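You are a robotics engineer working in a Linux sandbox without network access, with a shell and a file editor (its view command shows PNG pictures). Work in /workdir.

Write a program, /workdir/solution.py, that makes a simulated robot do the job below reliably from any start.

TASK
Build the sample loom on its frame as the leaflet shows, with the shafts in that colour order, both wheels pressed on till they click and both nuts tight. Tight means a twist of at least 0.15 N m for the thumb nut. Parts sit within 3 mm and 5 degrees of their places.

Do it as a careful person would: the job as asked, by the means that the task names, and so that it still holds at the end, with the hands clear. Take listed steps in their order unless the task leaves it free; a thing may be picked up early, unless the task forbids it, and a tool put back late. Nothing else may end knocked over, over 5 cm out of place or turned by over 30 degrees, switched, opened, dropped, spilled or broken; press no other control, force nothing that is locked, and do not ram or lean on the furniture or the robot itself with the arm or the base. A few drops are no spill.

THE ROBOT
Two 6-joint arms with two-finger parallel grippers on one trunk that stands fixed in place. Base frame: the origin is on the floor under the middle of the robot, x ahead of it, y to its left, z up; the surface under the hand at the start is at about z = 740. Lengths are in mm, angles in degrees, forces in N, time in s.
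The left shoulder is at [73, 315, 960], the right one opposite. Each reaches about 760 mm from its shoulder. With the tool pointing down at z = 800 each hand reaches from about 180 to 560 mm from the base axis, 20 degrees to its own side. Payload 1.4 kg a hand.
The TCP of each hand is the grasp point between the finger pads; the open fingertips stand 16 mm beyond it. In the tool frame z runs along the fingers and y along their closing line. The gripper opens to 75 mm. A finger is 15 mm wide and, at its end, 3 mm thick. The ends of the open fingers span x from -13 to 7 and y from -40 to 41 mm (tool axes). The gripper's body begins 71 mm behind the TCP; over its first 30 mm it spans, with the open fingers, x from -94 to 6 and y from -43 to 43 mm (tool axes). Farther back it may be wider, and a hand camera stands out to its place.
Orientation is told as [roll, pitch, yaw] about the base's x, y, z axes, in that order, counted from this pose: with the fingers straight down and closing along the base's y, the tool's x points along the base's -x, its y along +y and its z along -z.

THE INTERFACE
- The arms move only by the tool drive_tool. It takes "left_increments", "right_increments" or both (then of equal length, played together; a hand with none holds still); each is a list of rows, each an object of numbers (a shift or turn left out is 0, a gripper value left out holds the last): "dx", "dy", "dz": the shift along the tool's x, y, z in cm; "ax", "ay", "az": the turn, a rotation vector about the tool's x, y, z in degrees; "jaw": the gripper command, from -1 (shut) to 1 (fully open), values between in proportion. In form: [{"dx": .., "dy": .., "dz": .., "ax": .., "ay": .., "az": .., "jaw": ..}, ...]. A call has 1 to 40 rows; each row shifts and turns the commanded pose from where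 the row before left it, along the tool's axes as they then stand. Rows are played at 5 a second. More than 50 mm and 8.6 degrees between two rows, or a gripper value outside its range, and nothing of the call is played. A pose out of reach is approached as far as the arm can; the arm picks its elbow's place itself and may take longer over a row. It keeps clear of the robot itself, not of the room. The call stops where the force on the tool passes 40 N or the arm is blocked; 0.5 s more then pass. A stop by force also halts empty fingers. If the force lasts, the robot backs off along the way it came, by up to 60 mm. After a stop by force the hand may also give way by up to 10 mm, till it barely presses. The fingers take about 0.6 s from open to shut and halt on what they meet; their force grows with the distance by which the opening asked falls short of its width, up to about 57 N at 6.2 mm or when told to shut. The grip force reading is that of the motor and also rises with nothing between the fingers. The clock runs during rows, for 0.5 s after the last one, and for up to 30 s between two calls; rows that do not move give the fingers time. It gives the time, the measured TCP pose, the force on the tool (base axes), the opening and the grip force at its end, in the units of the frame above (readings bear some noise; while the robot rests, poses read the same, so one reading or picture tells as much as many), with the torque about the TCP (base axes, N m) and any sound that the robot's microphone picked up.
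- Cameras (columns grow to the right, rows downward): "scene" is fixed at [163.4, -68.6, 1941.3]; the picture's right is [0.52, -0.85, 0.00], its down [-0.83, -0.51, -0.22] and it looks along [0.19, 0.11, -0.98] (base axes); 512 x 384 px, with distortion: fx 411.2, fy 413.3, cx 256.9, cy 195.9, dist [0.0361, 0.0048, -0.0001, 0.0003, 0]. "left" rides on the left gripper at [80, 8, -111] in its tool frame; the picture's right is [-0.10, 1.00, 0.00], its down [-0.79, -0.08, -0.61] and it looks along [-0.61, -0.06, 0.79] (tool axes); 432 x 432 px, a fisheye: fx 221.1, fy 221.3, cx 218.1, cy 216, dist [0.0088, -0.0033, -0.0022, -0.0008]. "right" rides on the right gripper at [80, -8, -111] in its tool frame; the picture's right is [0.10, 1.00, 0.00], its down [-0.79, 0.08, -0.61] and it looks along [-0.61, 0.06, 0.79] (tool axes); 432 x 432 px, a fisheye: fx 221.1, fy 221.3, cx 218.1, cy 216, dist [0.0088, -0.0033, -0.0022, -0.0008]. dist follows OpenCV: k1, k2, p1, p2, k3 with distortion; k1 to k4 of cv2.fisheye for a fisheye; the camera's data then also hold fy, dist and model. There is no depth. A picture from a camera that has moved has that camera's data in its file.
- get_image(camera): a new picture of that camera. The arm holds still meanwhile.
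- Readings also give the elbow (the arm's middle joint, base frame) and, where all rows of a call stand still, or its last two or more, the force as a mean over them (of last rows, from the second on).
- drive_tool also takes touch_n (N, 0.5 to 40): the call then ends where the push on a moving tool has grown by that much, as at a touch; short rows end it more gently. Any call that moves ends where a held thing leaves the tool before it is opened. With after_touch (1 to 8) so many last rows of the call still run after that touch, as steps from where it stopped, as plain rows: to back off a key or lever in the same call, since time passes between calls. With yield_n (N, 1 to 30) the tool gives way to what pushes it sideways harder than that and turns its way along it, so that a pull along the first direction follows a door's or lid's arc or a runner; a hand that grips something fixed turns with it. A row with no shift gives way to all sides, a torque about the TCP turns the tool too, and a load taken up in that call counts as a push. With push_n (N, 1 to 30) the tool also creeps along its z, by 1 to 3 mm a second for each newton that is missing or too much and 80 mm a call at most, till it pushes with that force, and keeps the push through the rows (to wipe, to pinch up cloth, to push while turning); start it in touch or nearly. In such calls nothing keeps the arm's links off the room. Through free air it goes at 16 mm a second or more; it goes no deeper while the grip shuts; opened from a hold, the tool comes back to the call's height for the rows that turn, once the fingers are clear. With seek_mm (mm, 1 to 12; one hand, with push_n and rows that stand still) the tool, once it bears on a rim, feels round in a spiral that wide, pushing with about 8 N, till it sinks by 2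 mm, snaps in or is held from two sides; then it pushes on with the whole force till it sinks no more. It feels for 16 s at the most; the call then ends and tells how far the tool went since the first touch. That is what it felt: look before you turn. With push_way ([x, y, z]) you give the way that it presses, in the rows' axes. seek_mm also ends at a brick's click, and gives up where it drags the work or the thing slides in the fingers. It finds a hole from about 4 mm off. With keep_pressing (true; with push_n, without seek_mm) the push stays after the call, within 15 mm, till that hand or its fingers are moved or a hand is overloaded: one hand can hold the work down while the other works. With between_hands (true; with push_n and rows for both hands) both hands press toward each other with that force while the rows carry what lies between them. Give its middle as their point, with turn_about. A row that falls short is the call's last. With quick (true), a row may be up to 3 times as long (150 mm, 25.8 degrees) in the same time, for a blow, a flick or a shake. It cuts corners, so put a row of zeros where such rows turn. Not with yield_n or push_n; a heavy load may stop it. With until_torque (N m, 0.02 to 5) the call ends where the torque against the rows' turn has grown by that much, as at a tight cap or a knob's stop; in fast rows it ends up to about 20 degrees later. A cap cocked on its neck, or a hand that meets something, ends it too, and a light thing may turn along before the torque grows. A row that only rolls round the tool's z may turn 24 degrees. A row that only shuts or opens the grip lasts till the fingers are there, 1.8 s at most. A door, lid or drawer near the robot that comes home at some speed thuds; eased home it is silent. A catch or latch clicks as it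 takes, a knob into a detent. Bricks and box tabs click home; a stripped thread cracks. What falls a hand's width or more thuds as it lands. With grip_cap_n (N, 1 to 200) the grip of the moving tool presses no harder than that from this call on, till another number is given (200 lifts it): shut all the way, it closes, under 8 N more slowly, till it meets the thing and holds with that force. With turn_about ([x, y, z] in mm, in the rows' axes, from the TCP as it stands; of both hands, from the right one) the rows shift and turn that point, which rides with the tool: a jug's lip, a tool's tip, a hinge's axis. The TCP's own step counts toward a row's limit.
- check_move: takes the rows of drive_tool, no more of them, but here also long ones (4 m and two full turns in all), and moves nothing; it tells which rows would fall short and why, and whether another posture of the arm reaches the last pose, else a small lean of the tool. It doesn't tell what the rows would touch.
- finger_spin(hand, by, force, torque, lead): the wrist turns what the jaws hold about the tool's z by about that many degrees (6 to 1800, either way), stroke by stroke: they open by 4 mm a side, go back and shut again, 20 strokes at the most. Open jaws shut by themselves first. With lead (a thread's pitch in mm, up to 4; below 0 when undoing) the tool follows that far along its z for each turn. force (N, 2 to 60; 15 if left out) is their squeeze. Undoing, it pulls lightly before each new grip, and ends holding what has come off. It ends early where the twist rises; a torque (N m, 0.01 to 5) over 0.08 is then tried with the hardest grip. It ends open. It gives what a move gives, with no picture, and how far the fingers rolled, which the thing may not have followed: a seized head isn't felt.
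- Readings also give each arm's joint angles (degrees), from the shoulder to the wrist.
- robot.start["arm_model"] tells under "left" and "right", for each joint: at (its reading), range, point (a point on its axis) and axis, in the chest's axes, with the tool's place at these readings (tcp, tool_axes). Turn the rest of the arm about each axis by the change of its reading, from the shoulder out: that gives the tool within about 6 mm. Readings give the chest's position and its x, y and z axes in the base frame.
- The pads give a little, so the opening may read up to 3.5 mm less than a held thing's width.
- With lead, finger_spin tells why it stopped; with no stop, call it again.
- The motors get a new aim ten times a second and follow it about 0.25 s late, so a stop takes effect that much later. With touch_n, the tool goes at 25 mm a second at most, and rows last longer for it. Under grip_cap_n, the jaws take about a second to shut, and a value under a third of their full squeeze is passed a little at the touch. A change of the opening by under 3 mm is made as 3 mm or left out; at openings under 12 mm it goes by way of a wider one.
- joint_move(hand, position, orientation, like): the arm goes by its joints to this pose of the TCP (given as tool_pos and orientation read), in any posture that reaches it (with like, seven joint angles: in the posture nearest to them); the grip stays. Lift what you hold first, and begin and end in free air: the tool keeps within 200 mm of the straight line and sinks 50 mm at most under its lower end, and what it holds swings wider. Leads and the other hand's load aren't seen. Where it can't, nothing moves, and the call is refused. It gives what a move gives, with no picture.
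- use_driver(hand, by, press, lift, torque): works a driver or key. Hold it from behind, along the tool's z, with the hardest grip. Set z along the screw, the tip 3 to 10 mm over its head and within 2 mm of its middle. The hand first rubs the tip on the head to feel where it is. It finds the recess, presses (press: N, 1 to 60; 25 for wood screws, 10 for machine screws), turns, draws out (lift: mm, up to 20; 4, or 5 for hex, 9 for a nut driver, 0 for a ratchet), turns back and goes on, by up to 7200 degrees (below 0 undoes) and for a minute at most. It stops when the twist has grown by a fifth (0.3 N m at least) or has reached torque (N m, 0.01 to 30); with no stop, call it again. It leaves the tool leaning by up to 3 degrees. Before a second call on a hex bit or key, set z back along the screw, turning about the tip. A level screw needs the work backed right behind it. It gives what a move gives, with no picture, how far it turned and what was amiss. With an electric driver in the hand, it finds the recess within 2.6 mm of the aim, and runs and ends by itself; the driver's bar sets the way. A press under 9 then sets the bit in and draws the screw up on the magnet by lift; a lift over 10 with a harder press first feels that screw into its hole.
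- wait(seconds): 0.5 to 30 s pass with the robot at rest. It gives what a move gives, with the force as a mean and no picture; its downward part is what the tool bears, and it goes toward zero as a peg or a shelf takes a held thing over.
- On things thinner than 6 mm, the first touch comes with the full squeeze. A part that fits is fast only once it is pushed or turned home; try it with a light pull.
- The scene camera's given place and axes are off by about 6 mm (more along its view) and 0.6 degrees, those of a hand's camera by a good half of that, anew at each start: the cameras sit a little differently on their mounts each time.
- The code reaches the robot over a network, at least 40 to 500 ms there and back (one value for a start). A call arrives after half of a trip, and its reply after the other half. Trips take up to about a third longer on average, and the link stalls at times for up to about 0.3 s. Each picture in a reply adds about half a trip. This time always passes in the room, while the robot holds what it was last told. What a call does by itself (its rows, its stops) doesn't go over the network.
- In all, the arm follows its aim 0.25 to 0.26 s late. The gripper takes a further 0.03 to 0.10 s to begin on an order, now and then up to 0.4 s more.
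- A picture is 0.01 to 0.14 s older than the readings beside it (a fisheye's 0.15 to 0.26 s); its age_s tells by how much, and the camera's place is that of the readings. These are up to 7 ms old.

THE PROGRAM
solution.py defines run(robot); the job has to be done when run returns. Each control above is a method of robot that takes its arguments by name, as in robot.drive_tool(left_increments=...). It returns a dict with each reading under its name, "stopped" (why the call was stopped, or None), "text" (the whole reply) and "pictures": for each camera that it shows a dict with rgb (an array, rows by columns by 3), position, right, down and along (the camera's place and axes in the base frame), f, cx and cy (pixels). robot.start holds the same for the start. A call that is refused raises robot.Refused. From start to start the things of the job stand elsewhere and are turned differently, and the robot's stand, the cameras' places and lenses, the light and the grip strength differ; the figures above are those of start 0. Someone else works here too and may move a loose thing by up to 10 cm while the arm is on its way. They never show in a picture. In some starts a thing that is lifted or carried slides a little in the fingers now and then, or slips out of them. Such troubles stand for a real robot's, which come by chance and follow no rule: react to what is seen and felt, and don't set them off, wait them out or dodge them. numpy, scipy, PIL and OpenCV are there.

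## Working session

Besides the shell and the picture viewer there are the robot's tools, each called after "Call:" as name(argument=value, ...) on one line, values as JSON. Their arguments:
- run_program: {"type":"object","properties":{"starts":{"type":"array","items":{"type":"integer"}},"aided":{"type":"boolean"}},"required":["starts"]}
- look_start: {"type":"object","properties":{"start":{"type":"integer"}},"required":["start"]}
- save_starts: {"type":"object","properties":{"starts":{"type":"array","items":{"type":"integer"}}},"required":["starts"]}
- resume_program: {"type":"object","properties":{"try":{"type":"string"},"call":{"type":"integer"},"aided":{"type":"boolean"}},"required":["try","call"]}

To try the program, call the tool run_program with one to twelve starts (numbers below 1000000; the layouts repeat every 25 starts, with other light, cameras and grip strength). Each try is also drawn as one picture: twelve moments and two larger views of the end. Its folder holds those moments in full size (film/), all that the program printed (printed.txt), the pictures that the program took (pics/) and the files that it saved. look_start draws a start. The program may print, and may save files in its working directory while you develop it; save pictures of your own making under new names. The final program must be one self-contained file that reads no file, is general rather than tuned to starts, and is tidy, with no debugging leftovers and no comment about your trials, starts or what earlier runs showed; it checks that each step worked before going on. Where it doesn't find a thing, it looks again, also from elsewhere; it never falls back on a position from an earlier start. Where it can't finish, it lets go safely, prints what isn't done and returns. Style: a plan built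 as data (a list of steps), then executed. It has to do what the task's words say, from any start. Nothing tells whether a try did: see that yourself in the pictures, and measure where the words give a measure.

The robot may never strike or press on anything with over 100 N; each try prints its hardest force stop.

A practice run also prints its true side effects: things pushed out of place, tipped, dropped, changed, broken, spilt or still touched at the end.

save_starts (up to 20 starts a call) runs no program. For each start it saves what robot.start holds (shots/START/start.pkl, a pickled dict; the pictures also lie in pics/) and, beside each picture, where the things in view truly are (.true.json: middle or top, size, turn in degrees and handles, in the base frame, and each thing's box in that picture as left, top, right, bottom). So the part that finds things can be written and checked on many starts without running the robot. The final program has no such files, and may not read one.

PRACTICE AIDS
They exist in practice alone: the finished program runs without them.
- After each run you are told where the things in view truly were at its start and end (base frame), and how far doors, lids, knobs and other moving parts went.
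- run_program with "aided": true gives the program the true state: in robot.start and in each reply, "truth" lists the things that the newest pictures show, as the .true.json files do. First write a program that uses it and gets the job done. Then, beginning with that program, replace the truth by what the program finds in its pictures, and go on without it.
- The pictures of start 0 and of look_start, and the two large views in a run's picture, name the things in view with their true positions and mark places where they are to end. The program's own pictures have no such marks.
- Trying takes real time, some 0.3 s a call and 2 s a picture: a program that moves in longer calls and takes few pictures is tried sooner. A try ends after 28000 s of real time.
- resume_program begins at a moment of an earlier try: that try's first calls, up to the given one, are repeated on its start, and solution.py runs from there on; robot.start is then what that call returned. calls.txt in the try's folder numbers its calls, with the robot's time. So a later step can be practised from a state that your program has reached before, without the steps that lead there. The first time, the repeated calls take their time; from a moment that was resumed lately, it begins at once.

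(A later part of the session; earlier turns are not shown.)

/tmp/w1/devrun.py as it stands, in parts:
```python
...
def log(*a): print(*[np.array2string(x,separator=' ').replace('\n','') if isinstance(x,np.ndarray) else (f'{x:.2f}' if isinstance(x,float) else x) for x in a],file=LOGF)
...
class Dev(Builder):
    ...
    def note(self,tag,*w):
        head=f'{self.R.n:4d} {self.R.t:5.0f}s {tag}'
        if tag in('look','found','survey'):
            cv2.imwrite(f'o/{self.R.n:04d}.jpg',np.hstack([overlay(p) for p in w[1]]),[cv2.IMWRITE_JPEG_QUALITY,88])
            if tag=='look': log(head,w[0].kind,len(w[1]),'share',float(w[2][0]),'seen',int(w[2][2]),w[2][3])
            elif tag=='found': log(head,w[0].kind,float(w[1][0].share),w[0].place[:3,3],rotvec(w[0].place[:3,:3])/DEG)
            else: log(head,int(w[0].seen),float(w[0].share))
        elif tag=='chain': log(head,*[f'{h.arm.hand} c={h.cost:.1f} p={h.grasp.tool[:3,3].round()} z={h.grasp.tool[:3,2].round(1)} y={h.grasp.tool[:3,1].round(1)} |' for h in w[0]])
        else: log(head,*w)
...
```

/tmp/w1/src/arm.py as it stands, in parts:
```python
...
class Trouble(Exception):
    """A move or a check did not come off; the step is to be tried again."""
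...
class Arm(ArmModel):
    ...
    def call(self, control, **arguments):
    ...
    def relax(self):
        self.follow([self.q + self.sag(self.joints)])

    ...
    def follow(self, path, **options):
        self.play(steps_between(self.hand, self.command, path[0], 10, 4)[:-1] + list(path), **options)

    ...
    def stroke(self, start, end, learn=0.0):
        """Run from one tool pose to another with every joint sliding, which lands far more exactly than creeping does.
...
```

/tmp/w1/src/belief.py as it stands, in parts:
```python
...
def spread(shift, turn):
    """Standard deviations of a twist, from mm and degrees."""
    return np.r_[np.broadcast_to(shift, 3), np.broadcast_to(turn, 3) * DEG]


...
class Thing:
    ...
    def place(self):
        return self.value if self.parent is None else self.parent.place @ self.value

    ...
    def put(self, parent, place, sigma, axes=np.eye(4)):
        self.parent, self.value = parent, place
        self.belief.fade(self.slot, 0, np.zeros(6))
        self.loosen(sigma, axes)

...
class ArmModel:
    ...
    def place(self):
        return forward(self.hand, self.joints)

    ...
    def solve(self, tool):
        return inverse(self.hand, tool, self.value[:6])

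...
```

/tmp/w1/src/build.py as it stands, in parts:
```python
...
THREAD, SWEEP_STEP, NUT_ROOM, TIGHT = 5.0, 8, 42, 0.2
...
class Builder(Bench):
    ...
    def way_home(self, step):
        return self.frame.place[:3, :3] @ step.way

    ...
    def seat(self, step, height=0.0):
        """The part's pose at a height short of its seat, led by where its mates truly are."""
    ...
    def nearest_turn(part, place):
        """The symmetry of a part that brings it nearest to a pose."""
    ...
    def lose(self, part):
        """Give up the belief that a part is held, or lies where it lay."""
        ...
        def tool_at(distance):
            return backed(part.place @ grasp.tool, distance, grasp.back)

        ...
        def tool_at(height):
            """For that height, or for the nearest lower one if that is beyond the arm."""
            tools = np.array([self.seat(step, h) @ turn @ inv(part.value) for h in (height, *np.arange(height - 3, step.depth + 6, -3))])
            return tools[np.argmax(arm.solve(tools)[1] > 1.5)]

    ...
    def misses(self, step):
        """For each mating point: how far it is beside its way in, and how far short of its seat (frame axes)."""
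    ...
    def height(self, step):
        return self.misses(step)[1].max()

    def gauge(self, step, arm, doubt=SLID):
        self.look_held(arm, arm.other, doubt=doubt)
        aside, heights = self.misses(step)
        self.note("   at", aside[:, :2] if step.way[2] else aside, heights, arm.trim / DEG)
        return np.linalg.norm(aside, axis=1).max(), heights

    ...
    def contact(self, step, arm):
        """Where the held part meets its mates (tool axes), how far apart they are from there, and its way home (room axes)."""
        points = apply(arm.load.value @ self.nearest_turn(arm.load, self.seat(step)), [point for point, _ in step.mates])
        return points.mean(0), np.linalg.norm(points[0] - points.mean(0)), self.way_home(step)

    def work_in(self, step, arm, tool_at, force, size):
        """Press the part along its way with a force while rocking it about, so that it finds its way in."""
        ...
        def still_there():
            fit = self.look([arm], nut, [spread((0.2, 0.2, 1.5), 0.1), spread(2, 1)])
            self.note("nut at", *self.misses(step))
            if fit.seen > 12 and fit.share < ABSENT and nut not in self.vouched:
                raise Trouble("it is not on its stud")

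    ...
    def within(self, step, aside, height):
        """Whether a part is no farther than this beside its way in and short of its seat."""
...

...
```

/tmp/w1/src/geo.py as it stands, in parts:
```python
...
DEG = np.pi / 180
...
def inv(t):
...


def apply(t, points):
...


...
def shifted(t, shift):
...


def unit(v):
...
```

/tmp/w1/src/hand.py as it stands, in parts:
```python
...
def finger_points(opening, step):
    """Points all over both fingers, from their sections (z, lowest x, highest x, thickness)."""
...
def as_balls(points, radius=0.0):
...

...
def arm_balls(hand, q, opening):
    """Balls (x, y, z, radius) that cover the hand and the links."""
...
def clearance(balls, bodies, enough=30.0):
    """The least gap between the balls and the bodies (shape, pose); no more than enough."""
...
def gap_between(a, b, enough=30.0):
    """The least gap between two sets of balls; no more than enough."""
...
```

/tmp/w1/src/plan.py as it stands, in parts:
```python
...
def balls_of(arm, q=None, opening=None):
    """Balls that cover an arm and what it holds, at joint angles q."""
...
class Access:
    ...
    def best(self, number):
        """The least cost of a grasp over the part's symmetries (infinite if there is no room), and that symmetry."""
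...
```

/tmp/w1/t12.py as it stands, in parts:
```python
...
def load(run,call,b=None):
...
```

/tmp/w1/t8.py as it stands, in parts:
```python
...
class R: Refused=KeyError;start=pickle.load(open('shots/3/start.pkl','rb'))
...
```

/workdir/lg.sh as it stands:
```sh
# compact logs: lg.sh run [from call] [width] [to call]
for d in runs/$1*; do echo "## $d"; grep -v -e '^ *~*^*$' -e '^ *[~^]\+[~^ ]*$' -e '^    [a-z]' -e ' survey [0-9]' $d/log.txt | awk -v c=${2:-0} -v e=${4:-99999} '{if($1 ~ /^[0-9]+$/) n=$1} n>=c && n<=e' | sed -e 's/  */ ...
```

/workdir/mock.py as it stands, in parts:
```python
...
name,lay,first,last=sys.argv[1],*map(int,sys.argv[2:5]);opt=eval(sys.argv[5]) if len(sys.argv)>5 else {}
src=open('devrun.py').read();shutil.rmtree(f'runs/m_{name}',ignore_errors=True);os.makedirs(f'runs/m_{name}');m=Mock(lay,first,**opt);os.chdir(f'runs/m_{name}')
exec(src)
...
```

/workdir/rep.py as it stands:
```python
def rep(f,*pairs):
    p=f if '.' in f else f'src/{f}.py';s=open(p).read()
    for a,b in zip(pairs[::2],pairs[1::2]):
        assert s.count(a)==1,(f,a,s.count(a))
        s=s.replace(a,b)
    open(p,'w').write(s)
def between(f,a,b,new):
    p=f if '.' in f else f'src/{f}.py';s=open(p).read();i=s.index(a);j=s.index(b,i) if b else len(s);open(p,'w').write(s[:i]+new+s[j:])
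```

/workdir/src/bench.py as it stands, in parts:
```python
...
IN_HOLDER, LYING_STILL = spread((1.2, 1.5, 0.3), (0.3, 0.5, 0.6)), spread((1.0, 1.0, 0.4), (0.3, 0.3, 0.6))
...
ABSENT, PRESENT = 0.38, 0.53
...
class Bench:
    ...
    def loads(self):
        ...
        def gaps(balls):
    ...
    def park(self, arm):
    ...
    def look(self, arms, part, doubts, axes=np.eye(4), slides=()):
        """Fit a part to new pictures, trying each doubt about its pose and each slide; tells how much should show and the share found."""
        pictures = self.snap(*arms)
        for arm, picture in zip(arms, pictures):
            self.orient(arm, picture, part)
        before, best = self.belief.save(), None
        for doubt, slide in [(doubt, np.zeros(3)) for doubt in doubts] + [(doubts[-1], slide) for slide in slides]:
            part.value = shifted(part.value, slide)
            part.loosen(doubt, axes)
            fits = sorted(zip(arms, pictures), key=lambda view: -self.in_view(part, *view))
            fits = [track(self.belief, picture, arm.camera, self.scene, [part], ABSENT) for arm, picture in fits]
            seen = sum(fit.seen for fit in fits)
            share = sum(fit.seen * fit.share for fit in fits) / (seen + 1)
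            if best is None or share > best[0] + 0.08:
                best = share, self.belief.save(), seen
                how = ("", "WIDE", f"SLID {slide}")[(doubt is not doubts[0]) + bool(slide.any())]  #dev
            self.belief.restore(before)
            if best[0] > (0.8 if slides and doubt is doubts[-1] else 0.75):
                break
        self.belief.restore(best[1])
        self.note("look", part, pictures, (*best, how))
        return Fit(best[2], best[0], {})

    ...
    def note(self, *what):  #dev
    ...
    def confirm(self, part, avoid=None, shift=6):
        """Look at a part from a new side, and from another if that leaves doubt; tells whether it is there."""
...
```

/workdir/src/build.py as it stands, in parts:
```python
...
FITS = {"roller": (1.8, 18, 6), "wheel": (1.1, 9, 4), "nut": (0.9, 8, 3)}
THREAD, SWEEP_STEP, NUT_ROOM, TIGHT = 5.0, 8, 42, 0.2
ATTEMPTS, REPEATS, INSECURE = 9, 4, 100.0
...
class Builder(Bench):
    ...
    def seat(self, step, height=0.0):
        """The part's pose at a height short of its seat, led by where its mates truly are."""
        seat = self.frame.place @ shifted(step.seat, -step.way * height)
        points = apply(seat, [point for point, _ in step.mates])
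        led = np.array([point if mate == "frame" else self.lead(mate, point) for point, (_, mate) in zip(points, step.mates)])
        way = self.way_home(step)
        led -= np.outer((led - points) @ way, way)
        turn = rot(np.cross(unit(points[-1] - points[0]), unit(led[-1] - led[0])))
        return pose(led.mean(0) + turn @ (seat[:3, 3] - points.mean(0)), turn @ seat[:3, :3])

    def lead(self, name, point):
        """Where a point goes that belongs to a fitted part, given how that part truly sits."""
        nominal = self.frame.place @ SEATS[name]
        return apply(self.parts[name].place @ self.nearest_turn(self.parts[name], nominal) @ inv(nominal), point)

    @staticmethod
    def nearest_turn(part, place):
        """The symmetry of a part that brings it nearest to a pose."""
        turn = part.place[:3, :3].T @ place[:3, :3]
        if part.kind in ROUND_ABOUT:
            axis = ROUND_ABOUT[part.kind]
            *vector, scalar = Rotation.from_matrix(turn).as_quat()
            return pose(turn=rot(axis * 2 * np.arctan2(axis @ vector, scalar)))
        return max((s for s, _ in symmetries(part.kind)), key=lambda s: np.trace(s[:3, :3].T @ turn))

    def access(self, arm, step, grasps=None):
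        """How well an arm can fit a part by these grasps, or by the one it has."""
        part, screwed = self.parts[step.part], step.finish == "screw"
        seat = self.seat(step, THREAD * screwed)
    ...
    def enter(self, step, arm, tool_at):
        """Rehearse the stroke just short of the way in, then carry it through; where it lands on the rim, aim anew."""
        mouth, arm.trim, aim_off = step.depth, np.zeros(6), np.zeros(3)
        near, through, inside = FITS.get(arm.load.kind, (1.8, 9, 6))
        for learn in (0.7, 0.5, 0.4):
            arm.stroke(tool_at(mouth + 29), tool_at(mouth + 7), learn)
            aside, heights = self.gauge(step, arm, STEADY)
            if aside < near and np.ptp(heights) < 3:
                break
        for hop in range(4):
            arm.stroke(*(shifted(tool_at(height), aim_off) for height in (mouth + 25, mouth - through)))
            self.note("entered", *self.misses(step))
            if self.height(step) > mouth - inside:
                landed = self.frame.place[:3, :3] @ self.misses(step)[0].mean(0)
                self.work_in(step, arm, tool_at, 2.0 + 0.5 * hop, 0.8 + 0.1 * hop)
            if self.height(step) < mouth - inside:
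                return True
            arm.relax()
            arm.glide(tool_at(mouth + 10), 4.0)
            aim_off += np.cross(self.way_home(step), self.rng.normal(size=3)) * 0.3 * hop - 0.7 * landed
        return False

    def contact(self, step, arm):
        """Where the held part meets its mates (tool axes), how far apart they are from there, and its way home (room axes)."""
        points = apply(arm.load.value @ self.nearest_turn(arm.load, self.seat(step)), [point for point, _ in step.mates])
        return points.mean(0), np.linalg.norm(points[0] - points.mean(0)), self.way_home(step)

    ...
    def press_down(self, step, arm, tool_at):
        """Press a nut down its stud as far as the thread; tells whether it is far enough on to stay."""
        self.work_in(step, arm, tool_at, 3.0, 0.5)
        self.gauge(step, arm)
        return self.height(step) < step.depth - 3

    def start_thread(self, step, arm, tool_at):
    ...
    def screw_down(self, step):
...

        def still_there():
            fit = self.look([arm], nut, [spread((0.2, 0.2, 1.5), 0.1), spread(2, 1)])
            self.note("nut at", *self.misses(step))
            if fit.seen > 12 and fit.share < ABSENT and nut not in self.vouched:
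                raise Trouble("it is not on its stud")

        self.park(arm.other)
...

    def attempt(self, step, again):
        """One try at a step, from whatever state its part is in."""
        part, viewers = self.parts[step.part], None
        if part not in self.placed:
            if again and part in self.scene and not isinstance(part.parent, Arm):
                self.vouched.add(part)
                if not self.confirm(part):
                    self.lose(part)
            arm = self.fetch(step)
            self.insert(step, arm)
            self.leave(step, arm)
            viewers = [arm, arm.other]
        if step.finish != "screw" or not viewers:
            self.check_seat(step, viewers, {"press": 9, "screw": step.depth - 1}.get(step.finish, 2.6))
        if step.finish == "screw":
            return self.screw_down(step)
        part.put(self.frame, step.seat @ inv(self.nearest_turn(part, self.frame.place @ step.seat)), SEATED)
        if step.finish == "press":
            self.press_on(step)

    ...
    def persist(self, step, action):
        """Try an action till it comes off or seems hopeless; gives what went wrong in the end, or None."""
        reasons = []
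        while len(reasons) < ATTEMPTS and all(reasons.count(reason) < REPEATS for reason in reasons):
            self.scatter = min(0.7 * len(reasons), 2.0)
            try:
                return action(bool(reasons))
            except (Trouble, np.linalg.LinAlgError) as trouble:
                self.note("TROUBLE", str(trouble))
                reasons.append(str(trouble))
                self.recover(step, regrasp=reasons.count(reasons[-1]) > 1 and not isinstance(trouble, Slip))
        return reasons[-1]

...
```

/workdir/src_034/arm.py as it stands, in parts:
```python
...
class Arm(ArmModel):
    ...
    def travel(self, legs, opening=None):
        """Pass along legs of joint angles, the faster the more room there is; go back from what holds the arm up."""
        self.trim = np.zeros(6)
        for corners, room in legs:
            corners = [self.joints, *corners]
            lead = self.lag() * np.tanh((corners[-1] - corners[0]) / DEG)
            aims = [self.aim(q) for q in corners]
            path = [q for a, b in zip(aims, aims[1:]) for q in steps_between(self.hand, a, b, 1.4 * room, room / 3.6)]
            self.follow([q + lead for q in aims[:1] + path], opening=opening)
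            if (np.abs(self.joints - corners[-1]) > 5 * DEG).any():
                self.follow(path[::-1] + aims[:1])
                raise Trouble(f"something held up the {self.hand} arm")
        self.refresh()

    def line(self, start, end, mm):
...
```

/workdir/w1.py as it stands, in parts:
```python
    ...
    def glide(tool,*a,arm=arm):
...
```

```bash
cd /workdir; cat > /tmp/e.py <<'E'
from rep import *
between('bench','    def way_out(','    def park(','''    def finger_gaps(self, tool, opening):
        fingers = as_balls(apply(tool, np.vstack(finger_points(opening, 8))))
        return np.array([clearance(fingers, [body], 14) for body in self.bodies() + self.loads()])

    def way_out(self, arm):
        """The shift, backward or upward, that best frees an empty hand without bringing its fingers nearer to anything."""
        bodies, other, options = self.bodies() + self.loads(), arm_balls(arm.other.hand, arm.other.joints, arm.other.opening), []
        least, first = min(clearance(balls_of(arm), bodies), 2.5) - 1.0, self.finger_gaps(arm.place, arm.opening).clip(None, 9)
        for share in (0, 0.15, 0.35, 0.65, 1):
            way, lost = unit(share * Z - (1 - share) * arm.place[:3, 2]), 0.0
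            for distance in range(0, 121, 8):
                tool = shifted(arm.place, way * distance)
                (q, margin), gaps = arm.solve(tool), self.finger_gaps(tool, arm.opening)
                room = clearance(balls_of(arm, q), bodies, 14)
                if distance and (margin < 1 or room < least or gap_between(balls_of(arm, q), other) < 6):
                    break
                lost, free = max(lost, (first - gaps).max() - 0.7), min(gaps.min(), self.finger_gaps(tool, 0).min())
                options.append((distance + 20 * share * (distance > 0) + 35 * lost - 8 * free - 4 * room, way * distance))
        return min(options, key=lambda option: option[0])[1]

    def withdraw(self, arm):
        """Draw an empty hand out till nothing is between or close beside its fingers."""
        for _ in range(3):
            shift = self.way_out(arm)
            self.note("out", shift @ arm.place[:3, :3], self.finger_gaps(arm.place, 0).min())
            if shift.any():
                arm.glide(shifted(arm.place, shift))
            if not shift.any() or clearance(balls_of(arm, None, 0), self.bodies() + self.loads()) > 9:
                break

''')
E
PYTHONPATH=. python3 /tmp/e.py; export OMP_NUM_THREADS=1 OPENBLAS_NUM_THREADS=1; python3 w1.py 52,56,58,60,64,66,67,71,73 "back beam"; python3 w1.py 56,64 | cut -c1-120; cat /tmp/a.txt /tmp/b.txt | grep -B1 -A1 SLID | cut -c1-150; pgrep -f rp.py
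```

```text
52 back beam left z [ 1.   0.1 -0. ] open 8 [  0.   0. -40.] gap 5/5 [ -0.  -14.   -7.8] gap 14/14 0.6s
56 back beam left z [ 1.  -0.2 -0. ] open 8 [ -0.  -0. -40.] gap 5/5 [-0.1 14.1 -7.6] gap 19/19 0.4s
58 back beam left z [ 1.  -0.1 -0. ] open 8 [ -0.  -0. -32.] gap 5/5 [ -0.1  21.  -11.7] gap 18/18 0.6s
60 back beam right z [-0.   0.3 -0.9] open 16 [  0.   0. -32.] gap 16/17 0.2s
64 back beam left z [ 1. -0. -0.] open 8 [  0.   0. -40.] gap 5/5 [-0.1 14.  -7.7] gap 15/15 0.6s
66 back beam left z [ 1.   0.1 -0. ] open 7 [  0.   0. -40.] gap 3/3 [  0.  -16.   -0.1] gap 14/14 0.4s
67 back beam left z [ 1.   0.2 -0. ] open 8 [  0.  -0. -40.] gap 4/4 [ -0.  -16.   -0.2] gap 14/14 0.4s
71 back beam left z [ 1.   0.2 -0. ] open 8 [ -0.  -0. -40.] gap 4/4 [ -0.  -14.   -7.7] gap 13/13 0.6s
73 back beam left z [ 1.   0.2 -0. ] open 8 [  0.  -0. -40.] gap 6/6 [-0.  -7.  -3.9] gap 12/12 0.6s
56 front roller right z [ 0.5  0.  -0.9] open 16 [  0.   0. -48.] gap 19/26 0.3s
56 back roller right z [ 0.7 -0.  -0.7] open 16 [ -0.   0. -48.] gap 20/25 0.3s
56 front wheel right z [-0.2  0.5 -0.9] open 6 [ -0.  -0. -40.] gap 14/22 0.3s
56 back wheel right z [-0.   0.6 -0.8] open 16 [ -0.  -0. -48.] gap 21/30 0.3s
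56 back beam left z [ 1.  -0.2 -0. ] open 8 [ -0.  -0. -40.] gap 5/5 [-0.1 14.1 -7.6] gap 19/19 0.4s
56 front beam right z [-0. -0. -1.] open 16 [  0.   0. -32.] gap 16/18 0.3s
56 left post left z [ 0.5  0.  -0.9] open 17 [  0.   0. -64.] gap 15/24 0.3s
56 right post left z [ 0.9 -0.  -0.3] open 17 [ -0.  -0. -40.] gap 15/17 0.3s
56 blue shaft right z [ 0.9 -0.  -0.5] open 18 [  0.  -0. -48.] gap 19/21 0.3s
56 green shaft right z [ 1. -0. -0.] open 18 [  0.   0. -40.] gap 15/18 0.3s
56 yellow shaft left z [ 0.9  0.  -0.3] open 18 [  0.   0. -40.] gap 14/17 0.3s
56 red shaft left z [ 0.9 -0.  -0.3] open 18 [  0.  -0. -48.] gap 20/22 0.3s
56 castle top right z [ 0.8  0.  -0.6] open 15 [ -9.6   0.3 -30.5] gap 14/18 0.3s
56 right nut left z [ 0.5 -0.5 -0.6] open 15 [ -0.   0. -32.] gap 14/19 0.3s
56 left nut left z [ 0.5 -0.  -0.8] open 16 [ -0.  -0. -40.] gap 25/15 0.3s
56 left beater arm left z [ 0.6 -0.  -0.8] open 16 [ -0.   0. -56.] gap 17/21 0.3s
56 right beater arm left z [ 0.8  0.  -0.7] open 16 [  0.   0. -56.] gap 19/21 0.3s
56 reed left z [-0.  -0.3 -0.9] open 7 [ -4.9  -0.2 -39.7] gap 20/14 0.3s
56 beater cap right z [-0. -0. -1.] open 7 [  0.   0. -48.] gap 20/18 0.2s
64 front roller right z [ 0.5 -0.  -0.9] open 17 [ -0.  -0. -48.] gap 20/27 0.3s
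64 back roller right z [ 0.9 -0.  -0.5] open 17 [ -0.  -0. -40.] gap 11/10 0.3s
64 front wheel right z [-0.3  0.  -1. ] open 15 [  0.   0. -64.] gap 30/20 0.3s
64 back wheel right z [ 0.2  0.5 -0.8] open 16 [  0.  -0. -48.] gap 21/30 0.3s
64 back beam left z [ 1. -0. -0.] open 8 [  0.   0. -40.] gap 5/5 [-0.1 14.  -7.7] gap 15/15 0.6s
64 front beam right z [-0. -0. -1.] open 16 [ -0.   0. -32.] gap 15/17 0.3s
64 left post left z [ 0.6 -0.  -0.8] open 17 [  0.   0. -56.] gap 15/17 0.3s
64 right post left z [ 0.9  0.  -0.3] open 17 [ -0.   0. -40.] gap 15/17 0.3s
64 blue shaft right z [ 1.   0.  -0.2] open 18 [ -0.   0. -40.] gap 16/18 0.3s
64 green shaft right z [ 0.9 -0.  -0.4] open 18 [ -0.  -0. -48.] gap 20/22 0.3s
64 yellow shaft left z [ 1.  -0.  -0.2] open 18 [ -0.  -0. -40.] gap 16/18 0.3s
64 red shaft left z [ 0.9  0.  -0.5] open 18 [ -0.   0. -48.] gap 19/21 0.3s
64 castle top right z [ 0.8 -0.  -0.6] open 16 [-11.7  -0.1 -38.2] gap 14/16 0.3s
64 right nut right z [ 0.2  0.8 -0.6] open 16 [ -9.6   0.3 -30.5] gap 15/20 0.3s
64 left nut left z [ 0.7  0.  -0.7] open 15 [ -4.3   0.  -39.8] gap 23/14 0.3s
64 left beater arm left z [ 0.6 -0.  -0.8] open 16 [  0.   0. -56.] gap 17/21 0.3s
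64 right beater arm left z [ 0.9  0.  -0.4] open 16 [ -0.  -0. -48.] gap 13/16 0.3s
64 reed right z [-0.   0.4 -0.9] open 8 [  0.  -0. -48.] gap 23/16 0.3s
64 beater cap right z [-0.  0. -1.] open 8 [  0.  -0. -40.] gap 15/15 0.2s
  1387 n1 sh 0.84/41  d [ 0.9  0.  -1.6] r [-0.2  0.4  0.3]
  1394 n1 sh 0.73/36 SLID [7.  0.  8.5] d [ 2.9 -0.3  2.4] r [ 0.  -3.8  0.2]
  1401 n2 sh 0.76/73  d [ 1.8 -0.1 -0.6] r [-0.3 -0.9  0.2] at [2.8 0.2 2.8 0.3] [28.  28.2] | was  [[1.8 0.2] [1.8 0.3]] [29.5 29.5]  
--
  1502 n2 sh 0.66/163  d [-0.7 -0.  -2.1] r [ 0.1  0.2 -0.3] at [ 1.1 -0.9  0.5 -0.9] [100.3 100.7] | was  [[ 1.7 -0.9] [ 0.5 -0.9]] [100.8 100.6]  
  1506 n2 sh 0.71/162 SLID [ 3.7 -0.  10.4] d [-0.7  0.8 -1.3] r [-0.1  0.6 -0.7] at [-3.2 -1.5 -1.2 -1.5] [ 98.9 101.2] | was  [[-0.8 -1.6] [-1. -1.6
  1514 n2 sh 0.66/73 SLID [ 3.8 -0.  10.3] d [-0.  -0.2 -2.3] r [ 0.8  0.1 -0.8] at [0.8 1.2 2.8 1.2] [-0.  -1.1] | was  [[1.3 1.6] [1.7 1.6]] [-0.1 -
034_start52 beater cap
--
034_start58 front beam
  434 n1 sh 0.65/24 SLID [-0.1 -0.  11. ] d [2.4 1.  5.6] r [-0.1 -0.8  0. ]
  440 n1 sh 0.93/33  d [1.3 0.6 2.2] r [-0.1 -0.6 -0. ]
--
  612 n1 sh 0.90/17  d [0.6 0.2 0.6] r [-0.  -0.2  0.1]
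  621 n1 sh 0.86/43 SLID [-7.3  0.   8.2] d [-6.7 -0.1  9. ] r [-0.1 -1.4  0. ]
  625 n2 sh 0.81/204  d [0.3 0.2 6.7] r [ 0.3 -4.5 -0. ]
--
034_start60 back beam
  320 n1 sh 0.80/24 SLID [-3.8  0.  10.3] d [-1.2  0.7  3.4] r [-0.1  0.7 -0.2]
  326 n1 sh 0.89/44  d [-0.5  0.5  1.7] r [-0.1 -0.5 -0. ]
--
  1371 n1 sh 0.78/32  d [0.9 0.1 0.2] r [-1.9 -1.3  0.1]
  1378 n1 sh 0.79/38 SLID [-0.2  0.  11. ] d [-1.  -0.1 -1.3] r [-0.3 -0.1 -0.2]
  1384 n2 sh 0.72/118  d [-1.   0.1 -1.2] r [-0.4 -0.2 -0.2] at [-0.2 -2.9  0.2 -2.8] [20.6 17.5] | was  [[ 0.1 -3. ] [ 0.1 -3. ]] [19.8 17.4]  
```

```bash
cd /workdir; grep -B3 -A8 "621 n1" /tmp/a.txt | cut -c1-190; sh lg.sh 034_start58 605 150 660 | grep -v ">> jump"; cat /tmp/a.txt /tmp/b.txt | grep -c " sh "; cat /tmp/a.txt /tmp/b.txt | grep -c SLID
```

```text
  590 n2 sh 0.86/111  d [-0.5  0.1 -1. ] r [0.1 0.6 0.2] at [-0.3  0.1 -0.3  0. ] [0.2 0.3] | was  [[-0.3 0.1] [-0.3 0. ]] [0.3 0.3]  WORKED
034_start58 blue shaft
  612 n1 sh 0.90/17  d [0.6 0.2 0.6] r [-0.  -0.2  0.1]
  621 n1 sh 0.86/43 SLID [-7.3  0.   8.2] d [-6.7 -0.1  9. ] r [-0.1 -1.4  0. ]
  625 n2 sh 0.81/204  d [0.3 0.2 6.7] r [ 0.3 -4.5 -0. ]
  637 n2 sh 0.73/282  d [1.  0.1 0.1] r [ 0.1 -0.9  0. ]
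  649 n1 sh 0.83/192  d [ 0.9  0.3 -0.4] r [-0.  -1.1  0.1]
  656 n2 sh 0.79/342  d [ 0.8  0.3 -0.5] r [-0.  -0.8  0.1] at [-2.7 -1.4 -2.1 -1.4] [146.5 148.5] | was  [[-2.6 -1.4] [-2.1 -1.4]] [146.5 148.5]  
  660 n2 sh 0.80/332  d [ 0.8  0.4 -0.4] r [-0.1 -0.6  0.1] at [-2.  -0.6 -1.4 -0.6] [150.1 150.4] | was  [[-2. -0.7] [-1.4 -0.7]] [150.1 150.4]  
  664 n2 sh 0.80/333  d [ 0.8  0.4 -0.3] r [-0.1 -0.6  0.1] at [ 0.8 -0.1  0.5 -0.1] [151.6 151.7] | was  [[ 0.9 -0.1] [ 0.5 -0.1]] [151.6 151.7]  
  672 n2 sh 0.87/206  d [0.7 0.3 0.3] r [ 0.1 -0.9  0.1] at [2.6 1.  2.2 1. ] [2.2 1.3] | was  [[2.5 0.9] [2.2 0.9]] [2.3 1.3]  WORKED
  677 n2 sh 0.86/209  d [0.4 0.4 0.8] r [ 0.1 -1.1  0.2] at [2.6 0.6 1.9 0.6] [0.5 0.7] | was  [[2.5 0.6] [1.8 0.6]] [0.6 0.6]  WORKED
## runs/034_start58
 607 1195s look blue 1 share 0.85 seen 32 
 608 1200s closing [-0.6 -0.2 -0.3 0.1 0.1 -0.2] [0 0.2 -0.5 0.4 -0 -0 ]
 612 1205s look blue 1 share 0.90 seen 17 
 612 1205s chain left c=0.0 p=[0 73 93] z=[0 -0.2 -1 ] y=[-1 -0 0] | right c=1.1 p=[-0 -66 173] z=[0.9 0 -0.5] y=[0 1 0] |
 621 1236s look blue 1 share 0.74 seen 14 WIDE
 625 1243s look blue 2 share 0.79 seen 208 
 627 1245s look blue 1 share 0.79 seen 163 
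 630 1250s look blue 1 share 0.77 seen 191 
 631 1255s closing [-0.7 0.8 -0.6 -0.1 0.2 0.1] [0.1 0.1 -0.1 0.2 0 0 ]
 637 1261s look blue 2 share 0.73 seen 282 WIDE
 637 1261s chain right c=0.0 p=[1 -66 174] z=[0.9 0 -0.5] y=[-0 1 -0] |
 649 1287s look blue 1 share 0.83 seen 192 
 656 1300s look blue 2 share 0.79 seen 341 
 656 1300s at [[-2.6 -1.4] [-2.1 -1.4]] [146.5 148.5]
 660 1305s look blue 2 share 0.80 seen 331 
 660 1305s at [[-2 -0.7] [-1.4 -0.7]] [150.1 150.4]
521
7
```

```bash
cd /workdir; cat > /tmp/e.py <<'E'
from rep import *
rep('bench','''            if best[0] > (0.8 if slides and doubt is doubts[-1] else 0.75):
''','''            if best[0] > 0.75 or (doubt is doubts[-1] and best[2] < 35):
''')
between('build','''        for hop in range(4):
''','    def contact(','''        way = self.way_home(step)
        sight = unit(np.cross(way, np.cross(arm.load.place[:3, 3] - arm.camera.place[:3, 3], way)))
        guesses = [sight * mm for mm in RANGE_GUESSES]

        def guessed(height):
            return shifted(tool_at(height), guesses[0])

        for hop in range(len(guesses)):
            arm.stroke(*(shifted(guessed(height), aim_off) for height in (mouth + 25, mouth - through)))
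            self.note("entered", *self.misses(step), len(guesses))
            landed = self.frame.place[:3, :3] @ self.misses(step)[0].mean(0) - guesses[0]
            if self.height(step) > mouth - inside:
                self.work_in(step, arm, guessed, min(2.0 + 0.5 * hop, 3.5), 0.8 + 0.08 * hop)
            if self.height(step) < mouth - inside:
                return True
            arm.relax()
            arm.glide(tool_at(mouth + 10), 4.0)
            aim_off -= 0.7 * landed
            if np.linalg.norm(landed) < near + 0.7:
                guesses.pop(0)
        return False

''')
rep('build','''where it lands on the rim, aim anew."""
''','''where it lands on the rim, aim anew.

        A stroke that lands as aimed and still fails is tried nearer or farther, since that is what the hand's camera tells least well."""
''','''THREAD, SWEEP_STEP''','''RANGE_GUESSES = 0, -2.2, 2.2, -4.4, 4.4
THREAD, SWEEP_STEP''','''tells whether it is far enough on to stay."""
        self.work_in(step, arm, tool_at, 3.0, 0.5)
        self.gauge(step, arm)
        return self.height(step) < step.depth - 3
''','''tells whether it is on the stud, not beside it, and far enough to stay."""
        self.work_in(step, arm, tool_at, 3.0, 0.5)
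        aside, heights = self.gauge(step, arm)
        return aside < 5.0 and heights.max() < step.depth - 3
''','''        def still_there():
            fit = self.look([arm], nut, [spread((0.2, 0.2, 1.5), 0.1), spread(2, 1)])
            self.note("nut at", *self.misses(step))
            if fit.seen > 12 and fit.share < ABSENT and nut not in self.vouched:
                raise Trouble("it is not on its stud")
''','''        def in_sight():
            fit = self.look([arm], nut, [spread((0.2, 0.2, 1.5), 0.1), spread((2, 2, 3), 1)])
            self.note("nut at", *self.misses(step))
            return fit.seen < 12 or fit.share > ABSENT
''','''        still_there()
        arm.glide(''','''        if not in_sight() and nut not in self.vouched:
            raise Trouble("it is not on its stud")
        arm.glide(''','''                still_there()
''','''                in_sight()
''','''        if part not in self.placed:
            if again and part in self.scene and not isinstance(part.parent, Arm):
                self.vouched.add(part)
                if not self.confirm(part):
                    self.lose(part)
''','''        if again and part not in self.scene and self.within(step, 120, step.depth + 120):
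            self.look_in_seat(step)
        if part not in self.placed:
            if again and part in self.scene and not isinstance(part.parent, Arm):
                self.vouched.add(part)
                if not self.confirm(part):
                    self.lose(part)
''','''    def attempt(''','''    def look_in_seat(self, step):
        """See whether a part that was lost near its seat has dropped into it."""
        part = self.parts[step.part]
        last = part.value
        part.put(self.frame, step.seat @ inv(self.nearest_turn(part, self.seat(step))), LYING_STILL)
        self.scene.append(part)
        try:
            if self.confirm(part, shift=4) and self.within(step, 4, step.depth - 1):
                self.placed.add(part)
        finally:
            if part not in self.placed:
                self.lose(part)
                part.value = last

    def attempt(''','''                self.note("TROUBLE", str(trouble))
''','''                self.note("TROUBLE", str(trouble))
                print(f"Trouble with the {step.part}: {trouble}.")
''')
rep('arm','''            if (np.abs(self.joints - corners[-1]) > 5 * DEG).any():
                self.follow(''','''            if (np.abs(self.joints - corners[-1]) > 5 * DEG).any():
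                self.held_up = (self.joints - corners[-1]) / DEG, self.q / DEG, self.place[:3, 3]  #dev
                self.call("wait", seconds=1.0)
            if (np.abs(self.joints - corners[-1]) > 5 * DEG).any():
                self.follow(''')
rep('devrun.py','''        head=f'{self.R.n:4d}''','''        for a in self.arms.values():
            if getattr(a,'held_up',None): log('   >> held up',a.hand,*a.held_up);a.held_up=None
        head=f'{self.R.n:4d}''')
rep('dfull.py','3200','3500')
E
PYTHONPATH=. python3 /tmp/e.py; cat mkbuild.py; sed -n 1,200p mock.py
```

```text
import sys,re
out=[];final=sys.argv[-1]=='main'
for i,f in enumerate(sys.argv[1:]):
    s=open(f if '/' in f or f.endswith('.py') else f'src/{f}.py').read()
    s=re.sub(r'^from \w+ import \*\n','',s,flags=re.M)
    if final:
        s=re.sub(r'^(.*#dev| *self\.note\(.*)\n','',s,flags=re.M).replace('#final ','')
    out.append(s.strip('\n'))
open('solution.py','w').write('\n\n\n'.join(out)+'\n')
"""Kinematic stand-in for the robot, to exercise the program's logic offline."""
import sys; sys.path.insert(0,'/workdir')
from t8 import *
from strays import STRAY
class Mock:
    class Refused(Exception): pass
    def __init__(s,lay,done=0,slips=None,moves=None):
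        s.w=w=layout(lay);s.start=dict(R.start);s.t=0;s.slips=dict(slips or {});s.moves=dict(moves or {});s.heard='';s.turns={}
        w.fixtures['leaflet'].value=w.frame.value@yawed(248,-40,0)@LEAFLET_LEAN
        n=w.parts['left nut'];n.value=pose(STRAY.get(lay,(350,-50,0)))
        if n.value[2,3]<4:n.put(w.table,n.place,spread(1,1))
        for st in PLAN[:done]: w.parts[st.part].put(w.frame,st.seat,spread(1,1))
        s.cmd={h:forward(h,a.q) for h,a in w.arms.items()};s.jaw=dict(left=75.,right=75.);s.held=dict(left=None,right=None);s.carried=0;s.twist=0;s.threads={}
        s.names={t:k for k,t in w.parts.items()};s.lens=R.start['pictures']
        p=Picture(s.lens['left']);g=np.stack(np.meshgrid(*[np.arange(0.25,432,1.5)]*2),-1);s.rays={h:Picture(s.lens[h]).rays(g).reshape(-1,3) for h in SIDE}
    def reply(s,stopped=None):
        r=dict(time_s=s.t,stopped=stopped,text=s.heard,pictures={});s.heard=''
        for h,a in s.w.arms.items():
            t=forward(h,a.q);r.update({h+'_tool_pos':t[:3,3],h+'_orientation':Rotation.from_matrix(t[:3,:3]@POINTING_DOWN).as_euler('xyz',degrees=True),h+'_joint angles':np.insert(a.q/DEG,2,0),h+'_gripper_width':a.opening,h+'_gripper_force':0.,h+'_torque':[0,0,s.twist],h+'_wrist_force':[0,0,0]})
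        return r
    def go(s,h):
        a=s.w.arms[h];q,m=inverse(h,s.cmd[h],np.zeros(6))
        if m<-1: s.heard+='out of reach\n'
        t=s.held[h];before=a.place;a.load=t if t in s.names and t.parent is a else None
        d=q-a.sag(a.joints)-a.q;a.q=a.q+np.sign(d)*np.maximum(np.abs(d)-a.lag(),0);s.twist=0
        if t is None: return
        if t in s.names and t.parent is a:
            st=STEP[s.names[t]];aside,hh=s.w.misses(st);floor={'screw':5.5,'press':3}.get(st.finish,0)
            if getattr(s,'inside',None) is t and hh.max()>st.depth or s.held[a.other.hand] is t: s.inside=None
            elif getattr(s,'inside',None) is t or (np.abs(aside).max()<3 and -5<hh.max()<st.depth):
                s.inside=t;seat=s.w.seat(st,max(floor,hh.mean()));a.q=a.reading_at(a.solve(seat@inv(s.w.nearest_turn(t,seat))@inv(t.value))[0])
        if t.kind=='rack': t.value=shifted(t.value,(a.place-before)[:3,3]*(1,1,0))
        elif t in s.threads:
            s.threads[t]=max(0,s.threads[t]+rotvec(a.place[:3,:3]@before[:3,:3].T)[2]/2/np.pi*3);t.value=shifted(SEATS[s.names[t]],Z*s.threads[t]);s.twist=0.008*s.cap*(s.threads[t]<0.02)
        elif t.parent is a:
            s.carried+=np.linalg.norm((a.place-before)[:3,3]);k=s.names[t]
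            if s.slips.get(k) and s.carried>s.slips[k][0]:
                s.slips[k]=s.slips[k][1:];s.drop(h);s.cmd[h]=forward(h,a.q);return 'stopped in row 1: the held thing left the tool'
    def drop(s,h):
        t,w=s.held[h],s.w;s.held[h]=None
        if t is None or t.parent is not w.arms[h]: return
        if s.held[w.arms[h].other.hand] is t: o=w.arms[h].other;t.parent,t.value=o,inv(o.place)@t.place;return
        st=STEP[s.names[t]];p=t.place;t.parent,t.value=w.table,p;aside,hh=w.misses(st)
        if np.abs(aside).max()<5 and -12<hh.max()<st.depth:
            z=6 if st.finish else 0;t.parent,t.value=w.frame,shifted(st.seat,-st.way*z)@inv(w.nearest_turn(t,w.frame.place@st.seat))
            if st.finish=='screw': s.threads[t]=6
            s.inside=None
            return
        B=w.bodies(t);s.inside=None
        ups=resting_ups(t) if t.kind not in ROUND_ABOUT else [Z] if t.kind=='nut' else [unit(p[2,:3]*(1,0,1))]
        u=max(ups,key=lambda u:p[2,:3]@u);mid=pose(apply(p,t.shape.bounds.mean(0)));t.value=mid@pose(turn=Rotation.align_vectors([Z],[p[:3,:3]@u])[0].as_matrix())@inv(mid)@p
        while clearance(as_balls(apply(t.place,t.shape.skin)),B,2)>0.3 and t.value[2,3]>700: t.value=shifted(t.value,-Z*0.5)
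        log('   MOCK dropped',s.names[t],t.place[:3,3])
    def grip(s,h,target):
        a=s.w.arms[h]
        if target>a.opening+0.5:
            if s.held[h] is not None: s.drop(h)
            a.opening=target
        elif s.held[h] is None and target<a.opening-0.5:
            P=np.array([(x,y,z) for x in(-9,-4,0,5) for z in range(-20,17,3) for y in np.arange(-a.opening/2,a.opening/2,0.5)]);hit={}
            for t in s.w.scene:
                L=apply(inv(t.place)@a.place,P)
                if (np.maximum(t.shape.bounds[0]-L,L-t.shape.bounds[1]).max(1)<0).any():
                    y=P[t.shape.distance(L)<0,1]
                    if len(y): hit[t]=y
            y=np.concatenate(list(hit.values())) if hit else np.zeros(1);a.opening=max(target,np.ptp(y)-0.5)
            if hit and a.opening>target:
                wh=[t for t in hit if t.kind=='wheel' and t.parent is s.w.frame];t=max(hit,key=lambda t:len(hit[t]))
                if wh and len(hit)>1: wh[0].value=SEATS[s.names[wh[0]]];s.heard+='heard: snap\n';return
                s.held[h]=t
                if t in s.names and t not in s.threads and t.parent is not s.w.frame and not isinstance(t.parent,Arm): t.parent,t.value=a,shifted(inv(a.place)@t.place,-Y*(y.max()+y.min())/2);s.carried=0
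    cap=200
    def drive_tool(s,grip_cap_n=None,**k):
        (key,rows),=k.items();h=key.split('_')[0];s.cap=min(grip_cap_n or s.cap,57);assert 1<=len(rows)<=40
        for r in rows:
            v=np.array([r[c] for c in('dx','dy','dz','ax','ay','az')])*spread(10,1)
            if not(np.linalg.norm(v[:3])<=50 and np.linalg.norm(v[3:])<=8.6*DEG and -1<=r.get('jaw',0)<=1): raise s.Refused(str(r))
        for r in rows:
            s.cmd[h]=nudged(s.cmd[h],np.array([r[c] for c in('dx','dy','dz','ax','ay','az')])*spread(10,1));s.t+=0.2;stop=s.go(h)
            if stop: return s.reply(stop)
            if 'jaw' in r: s.grip(h,(r['jaw']+1)*37.5)
        a=s.w.arms[h];c=clearance(balls_of(a)[:len(hand_balls(round(a.opening)))],s.w.bodies(s.held[h]))
        if c<-1.5 and not s.heard and s.held[h] is None: log('   MOCK touch',h,float(c),[s.names.get(t,t.kind) for t in s.w.scene if clearance(balls_of(a),[(t.shape,t.place)])<-1],float(a.opening))
        for n in list(s.moves):
            t=s.w.parts[n]
            if np.linalg.norm(t.place[:3,3]-a.place[:3,3])<110 and a.opening<70: t.parent,t.value=s.w.table,shifted(t.place,s.moves.pop(n))
        s.t+=0.8;return s.reply()
    def joint_move(s,hand,position,orientation,like):
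        s.cmd[hand]=pose(position,Rotation.from_euler('xyz',orientation,degrees=True).as_matrix()@POINTING_DOWN);s.go(hand);s.t+=1;return s.reply()
    def wait(s,seconds): s.t+=seconds+0.5;return s.reply()
    def get_image(s,camera):
        _,_,m,n=cast([(t.shape,t.place) for t in s.w.scene],s.w.arms[camera].camera.place,s.rays[camera])
        c=np.exp((LOOK[m]+SHADING*(n[:,2:]-1)+np.array([.1,0,0])*n[:,:1])@np.linalg.inv(TO_LIGHT_AND_HUE.T))-12
        im=cv2.resize(c.clip(0,255).astype(np.uint8).reshape(288,288,3),(432,432),interpolation=cv2.INTER_CUBIC)
        return dict(text='',pictures={camera:dict(s.lens[camera],rgb=im)})
import os,shutil
name,lay,first,last=sys.argv[1],*map(int,sys.argv[2:5]);opt=eval(sys.argv[5]) if len(sys.argv)>5 else {}
src=open('devrun.py').read();shutil.rmtree(f'runs/m_{name}',ignore_errors=True);os.makedirs(f'runs/m_{name}');m=Mock(lay,first,**opt);os.chdir(f'runs/m_{name}')
exec(src)
b=Dev(m);w=m.w
if first==0: b.survey()
else:
    for A,B in zip(b.belief.members,w.belief.members):
        if isinstance(A,Thing) and A.kind not in('camera','table'):
            A.put(b.belief.members[w.belief.members.index(B.parent)],B.value,spread(1,.3))
            if A.kind!='nut' or B.parent is w.frame: b.scene.append(A)
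    b.parts['left nut'].put(b.fixtures['rack'],PACKING['left nut'][2],IN_HOLDER) if first<15 else 0
    b.placed={b.parts[st.part] for st in PLAN[:first]}
    for h,a in b.arms.items(): a.lens=m.lens[h]
for st in PLAN[first:last]: log('RESULT',st.part,b.carry_out(st),'true',*w.misses(st))
if last==len(PLAN): b.review()
b.stand_clear();log('END rack',w.fixtures['rack'].value[:3,3])
```

```bash
cd /workdir; cat > /tmp/e.py <<'E'
from rep import *
rep('build','''        if again and part not in self.scene and self.within(step, 120, step.depth + 120):
''','''        if again and part not in self.scene and not step.finish and self.within(step, 120, step.depth + 120):
''')
E
PYTHONPATH=. python3 /tmp/e.py; for d in runs/03[0-4]_*; do awk -v d=${d#runs/} '/^===/{p=$2" "$3} /left the tool/{print d,p,"|",prev,"|",$6,$7} /^ *[0-9]+ +[0-9]+s/{prev=$1" "$2" "$3" "$4} END{}' $d/log.txt; done; ls -d runs/03[0-4]_* | wc -l; grep -h UNDONE runs/03[34]_*/log.txt | cut -c1-80
```

```text
031_start250  | 326 726s look nut | row 9
031_start250  | 326 726s look nut | stopped: stopped
033_start26 right nut | 1215 2940s chain right | row 9
033_start26 right nut | 1215 2940s chain right | arm was
033_start29 yellow shaft | 1045 2444s chain right | row 17
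033_start29 yellow shaft | 1045 2444s chain right | arm was
033_start29 left nut | 1516 3429s stroke 4 | row 15
033_start29 left nut | 1516 3429s stroke 4 | arm was
033_start30 right nut | 1378 4181s stroke 4 | row 13
033_start30 right nut | 1378 4181s stroke 4 | arm was
033_start32 front roller | 56 125s chain right | row 4
033_start32 front roller | 56 125s chain right | arm was
033_start32 right post | 542 1149s closing [ | row 11
033_start32 right post | 542 1149s closing [ | arm was
033_start32 right beater | 872 1988s chain left | row 9
033_start32 right beater | 872 1988s chain left | arm was
033_start48 left nut | 1247 2968s stroke 15 | row 1
033_start48 left nut | 1247 2968s stroke 15 | arm was
034_start52 right nut | 975 1850s chain right | row 5
034_start58 front roller | 56 129s chain right | row 5
034_start58 front beam | 412 850s closing [ | row 9
034_start61 front wheel | 147 320s chain right | row 10
034_start67 back beam | 332 773s chain right | row 1
034_start71 front wheel | 166 355s chain right | row 1
034_start71 left post | 588 1236s chain left | row 15
20
UNDONE {'back wheel': 'found no way to hold it that reaches its place', 'back be
UNDONE {'back wheel': 'found no way to hold it that reaches its place', 'right n
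UNDONE {'front beam': 'did not find it', 'green shaft': 'found no way to hold it
UNDONE {'back beam': 'did not find it', 'front beam': 'it is not where it was'}
UNDONE {'back beam': 'found no way to hold it that reaches its place', 'right po
UNDONE {'left nut': 'found no way to hold it that reaches its place'}
UNDONE {'right nut': 'did not find it', 'reed': 'found no way to hold it that re
UNDONE {}
UNDONE {}
UNDONE {}
UNDONE {}
UNDONE {'front wheel': 'did not find it', 'back wheel': 'not begun', 'back beam'
UNDONE {}
UNDONE {'left nut': 'the left hand does not hold it', 'left beater arm': 'not be
UNDONE {'left nut': 'not begun', 'left beater arm': 'not begun', 'right beater a
UNDONE {'left post': 'something held up the right arm', 'right post': 'not begun
UNDONE {'back beam': 'found no way to take hold of it', 'front beam': 'not begun
```

```bash
cd /workdir; sh lg.sh 033_start29 1040 130 1100 | grep -v -e ">> jump" -e closing | head -24; sh lg.sh 033_start32 540 130 580 | grep -v -e ">> jump" -e closing| head -12;  sh lg.sh 033_start32 868 130 920 | grep -v -e ">> jump" -e closing| head -16; sh lg.sh 034_start52 970 130 1010 | grep -v -e ">> jump" -e closing| head -14; sh lg.sh 034_start58 410 130 440 | grep -v -e ">> jump" | head
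```

```text
## runs/033_start29
1045 2444s look yellow 1 share 0.73 seen 261 
1045 2444s chain right c=2.2 p=[0 -102 91] z=[0 0.5 -0.9] y=[-1 0 0] | left c=1.6 p=[1 22 174] z=[1 0 0] y=[0 1 0] |
 >> stopped drive_tool stopped in row 17 (right hand): the held thing left the tool; the commanded pose is now the measured one
1047 2457s TROUBLE the right arm was stopped: stopped in row 17 (right hand): the held thing left the tool; the commanded pose is 
1047 2457s chain right c=1.9 p=[0 -80 95] z=[0 0.6 -0.8] y=[-1 0 0] | left c=1.6 p=[1 22 174] z=[1 0 0] y=[0 1 0] |
1053 2466s look yellow 1 share 0.94 seen 97 
1056 2470s look yellow 1 share 0.84 seen 91 
1061 2479s look yellow 1 share 0.94 seen 38 
1061 2479s chain right c=0.0 p=[-0 -81 95] z=[-0 0.6 -0.8] y=[-1 -0 -0] | left c=2.7 p=[1 22 173] z=[1 0 -0.2] y=[0 1 0] |
1064 2484s look yellow 1 share 0.90 seen 43 
1069 2491s look yellow 2 share 0.80 seen 154 
1071 2492s look yellow 1 share 0.74 seen 107 
1074 2497s look yellow 1 share 0.69 seen 116 
1082 2511s look yellow 2 share 0.82 seen 131 
1082 2511s chain left c=0.0 p=[1 22 173] z=[1 -0 -0.2] y=[0 1 0] |
1086 2518s look yellow 1 share 0.75 seen 85 
1092 2530s look yellow 2 share 0.80 seen 328 
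1092 2530s at [[-2.8 -3 ] [-3.7 -3 ]] [143.6 143.3]
1096 2534s look yellow 2 share 0.77 seen 331 
1096 2534s at [[-2.4 -0.5] [-2.9 -0.5]] [148.7 147.6]
1100 2539s look yellow 2 share 0.79 seen 335 
1100 2539s at [[-1 2.4] [-1.4 2.4]] [150.1 148.1]
## runs/033_start32
 541 1144s look post 1 share 0.80 seen 16 
 >> stopped drive_tool stopped in row 11 (right hand): the held thing left the tool; the commanded pose is now the measured one
 544 1154s TROUBLE the right arm was stopped: stopped in row 11 (right hand): the held thing left the tool; the commanded pose is 
 551 1170s look post 1 share 0.14 seen 131 
 >> drive_tool heard: thud, thud
 558 1188s moved? frame True
 558 1188s found post 0.39 [521.9 90.3 809.6] [1.1 0.4 179.7]
 563 1209s found post 0.39 [521.9 90.3 809.6] [1.1 0.4 179.7]
 566 1220s found post 0.45 [521.9 90.3 809.6] [1.1 0.4 179.7]
 571 1239s found post 0.73 [295.5 148.1 754.4] [90.4 0.9 -0.3]
 575 1282s look post 1 share 0.58 seen 41 
## runs/033_start32
 872 1988s look arm 1 share 0.69 seen 44 
 872 1988s chain left c=0.0 p=[-0 -2 81] z=[0 0.9 -0.4] y=[-1 -0 -0] |
 >> drive_tool heard: thud
 >> stopped drive_tool stopped in row 9 (left hand): the held thing left the tool; the commanded pose is now the measured one
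 874 1996s TROUBLE the left arm was stopped: stopped in row 9 (left hand): the held thing left the tool; the commanded pose is now
 878 2006s found arm 0.25 [595 36.6 880.3] [19 13.3 -176.3]
 881 2015s found arm 0.37 [595 36.6 880.3] [19 13.3 -176.3]
 884 2025s found arm 0.38 [595 36.6 880.3] [19 13.3 -176.3]
 890 2046s found arm 0.89 [597.9 68.1 758.9] [-110.2 27.4 111.7]
 893 2081s look arm 1 share 0.01 seen 23 
 900 2102s found arm 0.81 [577.2 93.9 756.8] [-109.3 27.4 110.7]
 903 2137s look arm 1 share 0.21 seen 33 
 906 2145s found arm 0.73 [581.1 47.9 754.2] [-111.5 27.2 112.4]
 911 2184s look arm 1 share 0.17 seen 38 
 918 2205s found arm 0.84 [594.2 74.5 761.1] [-110.1 26.6 111.1]
## runs/034_start52
 975 1850s look nut 1 share 0.73 seen 40 WIDE
 975 1850s chain right c=0.0 p=[-8 0 24] z=[0.6 0 -0.8] y=[-0 1 0] |
 >> stopped drive_tool stopped in row 5 (right hand): the held thing left the tool; the commanded pose is now the measured one
 976 1853s TROUBLE it slipped out of the right hand
 983 1865s look nut 1 share 0.13 seen 25 WIDE
 988 1880s found nut 0.86 [498 69 730.1] [1.6 2.6 0 ]
 992 1889s look nut 1 share 0.86 seen 48 
 992 1889s chain right c=9.4 p=[-7 0 21] z=[0.5 0 -0.9] y=[0 1 0] |
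1001 1918s look nut 1 share 0.92 seen 61 
1004 1922s look nut 1 share 0.84 seen 55 
1009 1932s look nut 1 share 0.88 seen 25 
1009 1932s chain right c=0.0 p=[-6 0 20] z=[0.4 0 -0.9] y=[-0 1 0] |
## runs/034_start58
 411 846s look beam 1 share 0.86 seen 63 
 412 850s closing [0.1 0.5 0.9 0 -0.1 -0.2] [-0 0.1 -0.1 -0.1 -0 -0.1]
 >> stopped drive_tool stopped in row 9 (right hand): the held thing left the tool; the commanded pose is now the measured one
 414 854s TROUBLE it slipped out of the right hand
 422 869s look beam 1 share 0.63 seen 38 WIDE
 422 869s chain right c=7.0 p=[0 -2 19] z=[0 0 -1] y=[-1 0 0] |
 426 881s look beam 1 share 0.90 seen 66 
 429 886s look beam 1 share 0.85 seen 62 
 430 890s closing [-0.2 -0.7 1.4 -0.1 0.3 0.1] [-0 0.2 -0.2 -0.1 0.2 0.1]
```

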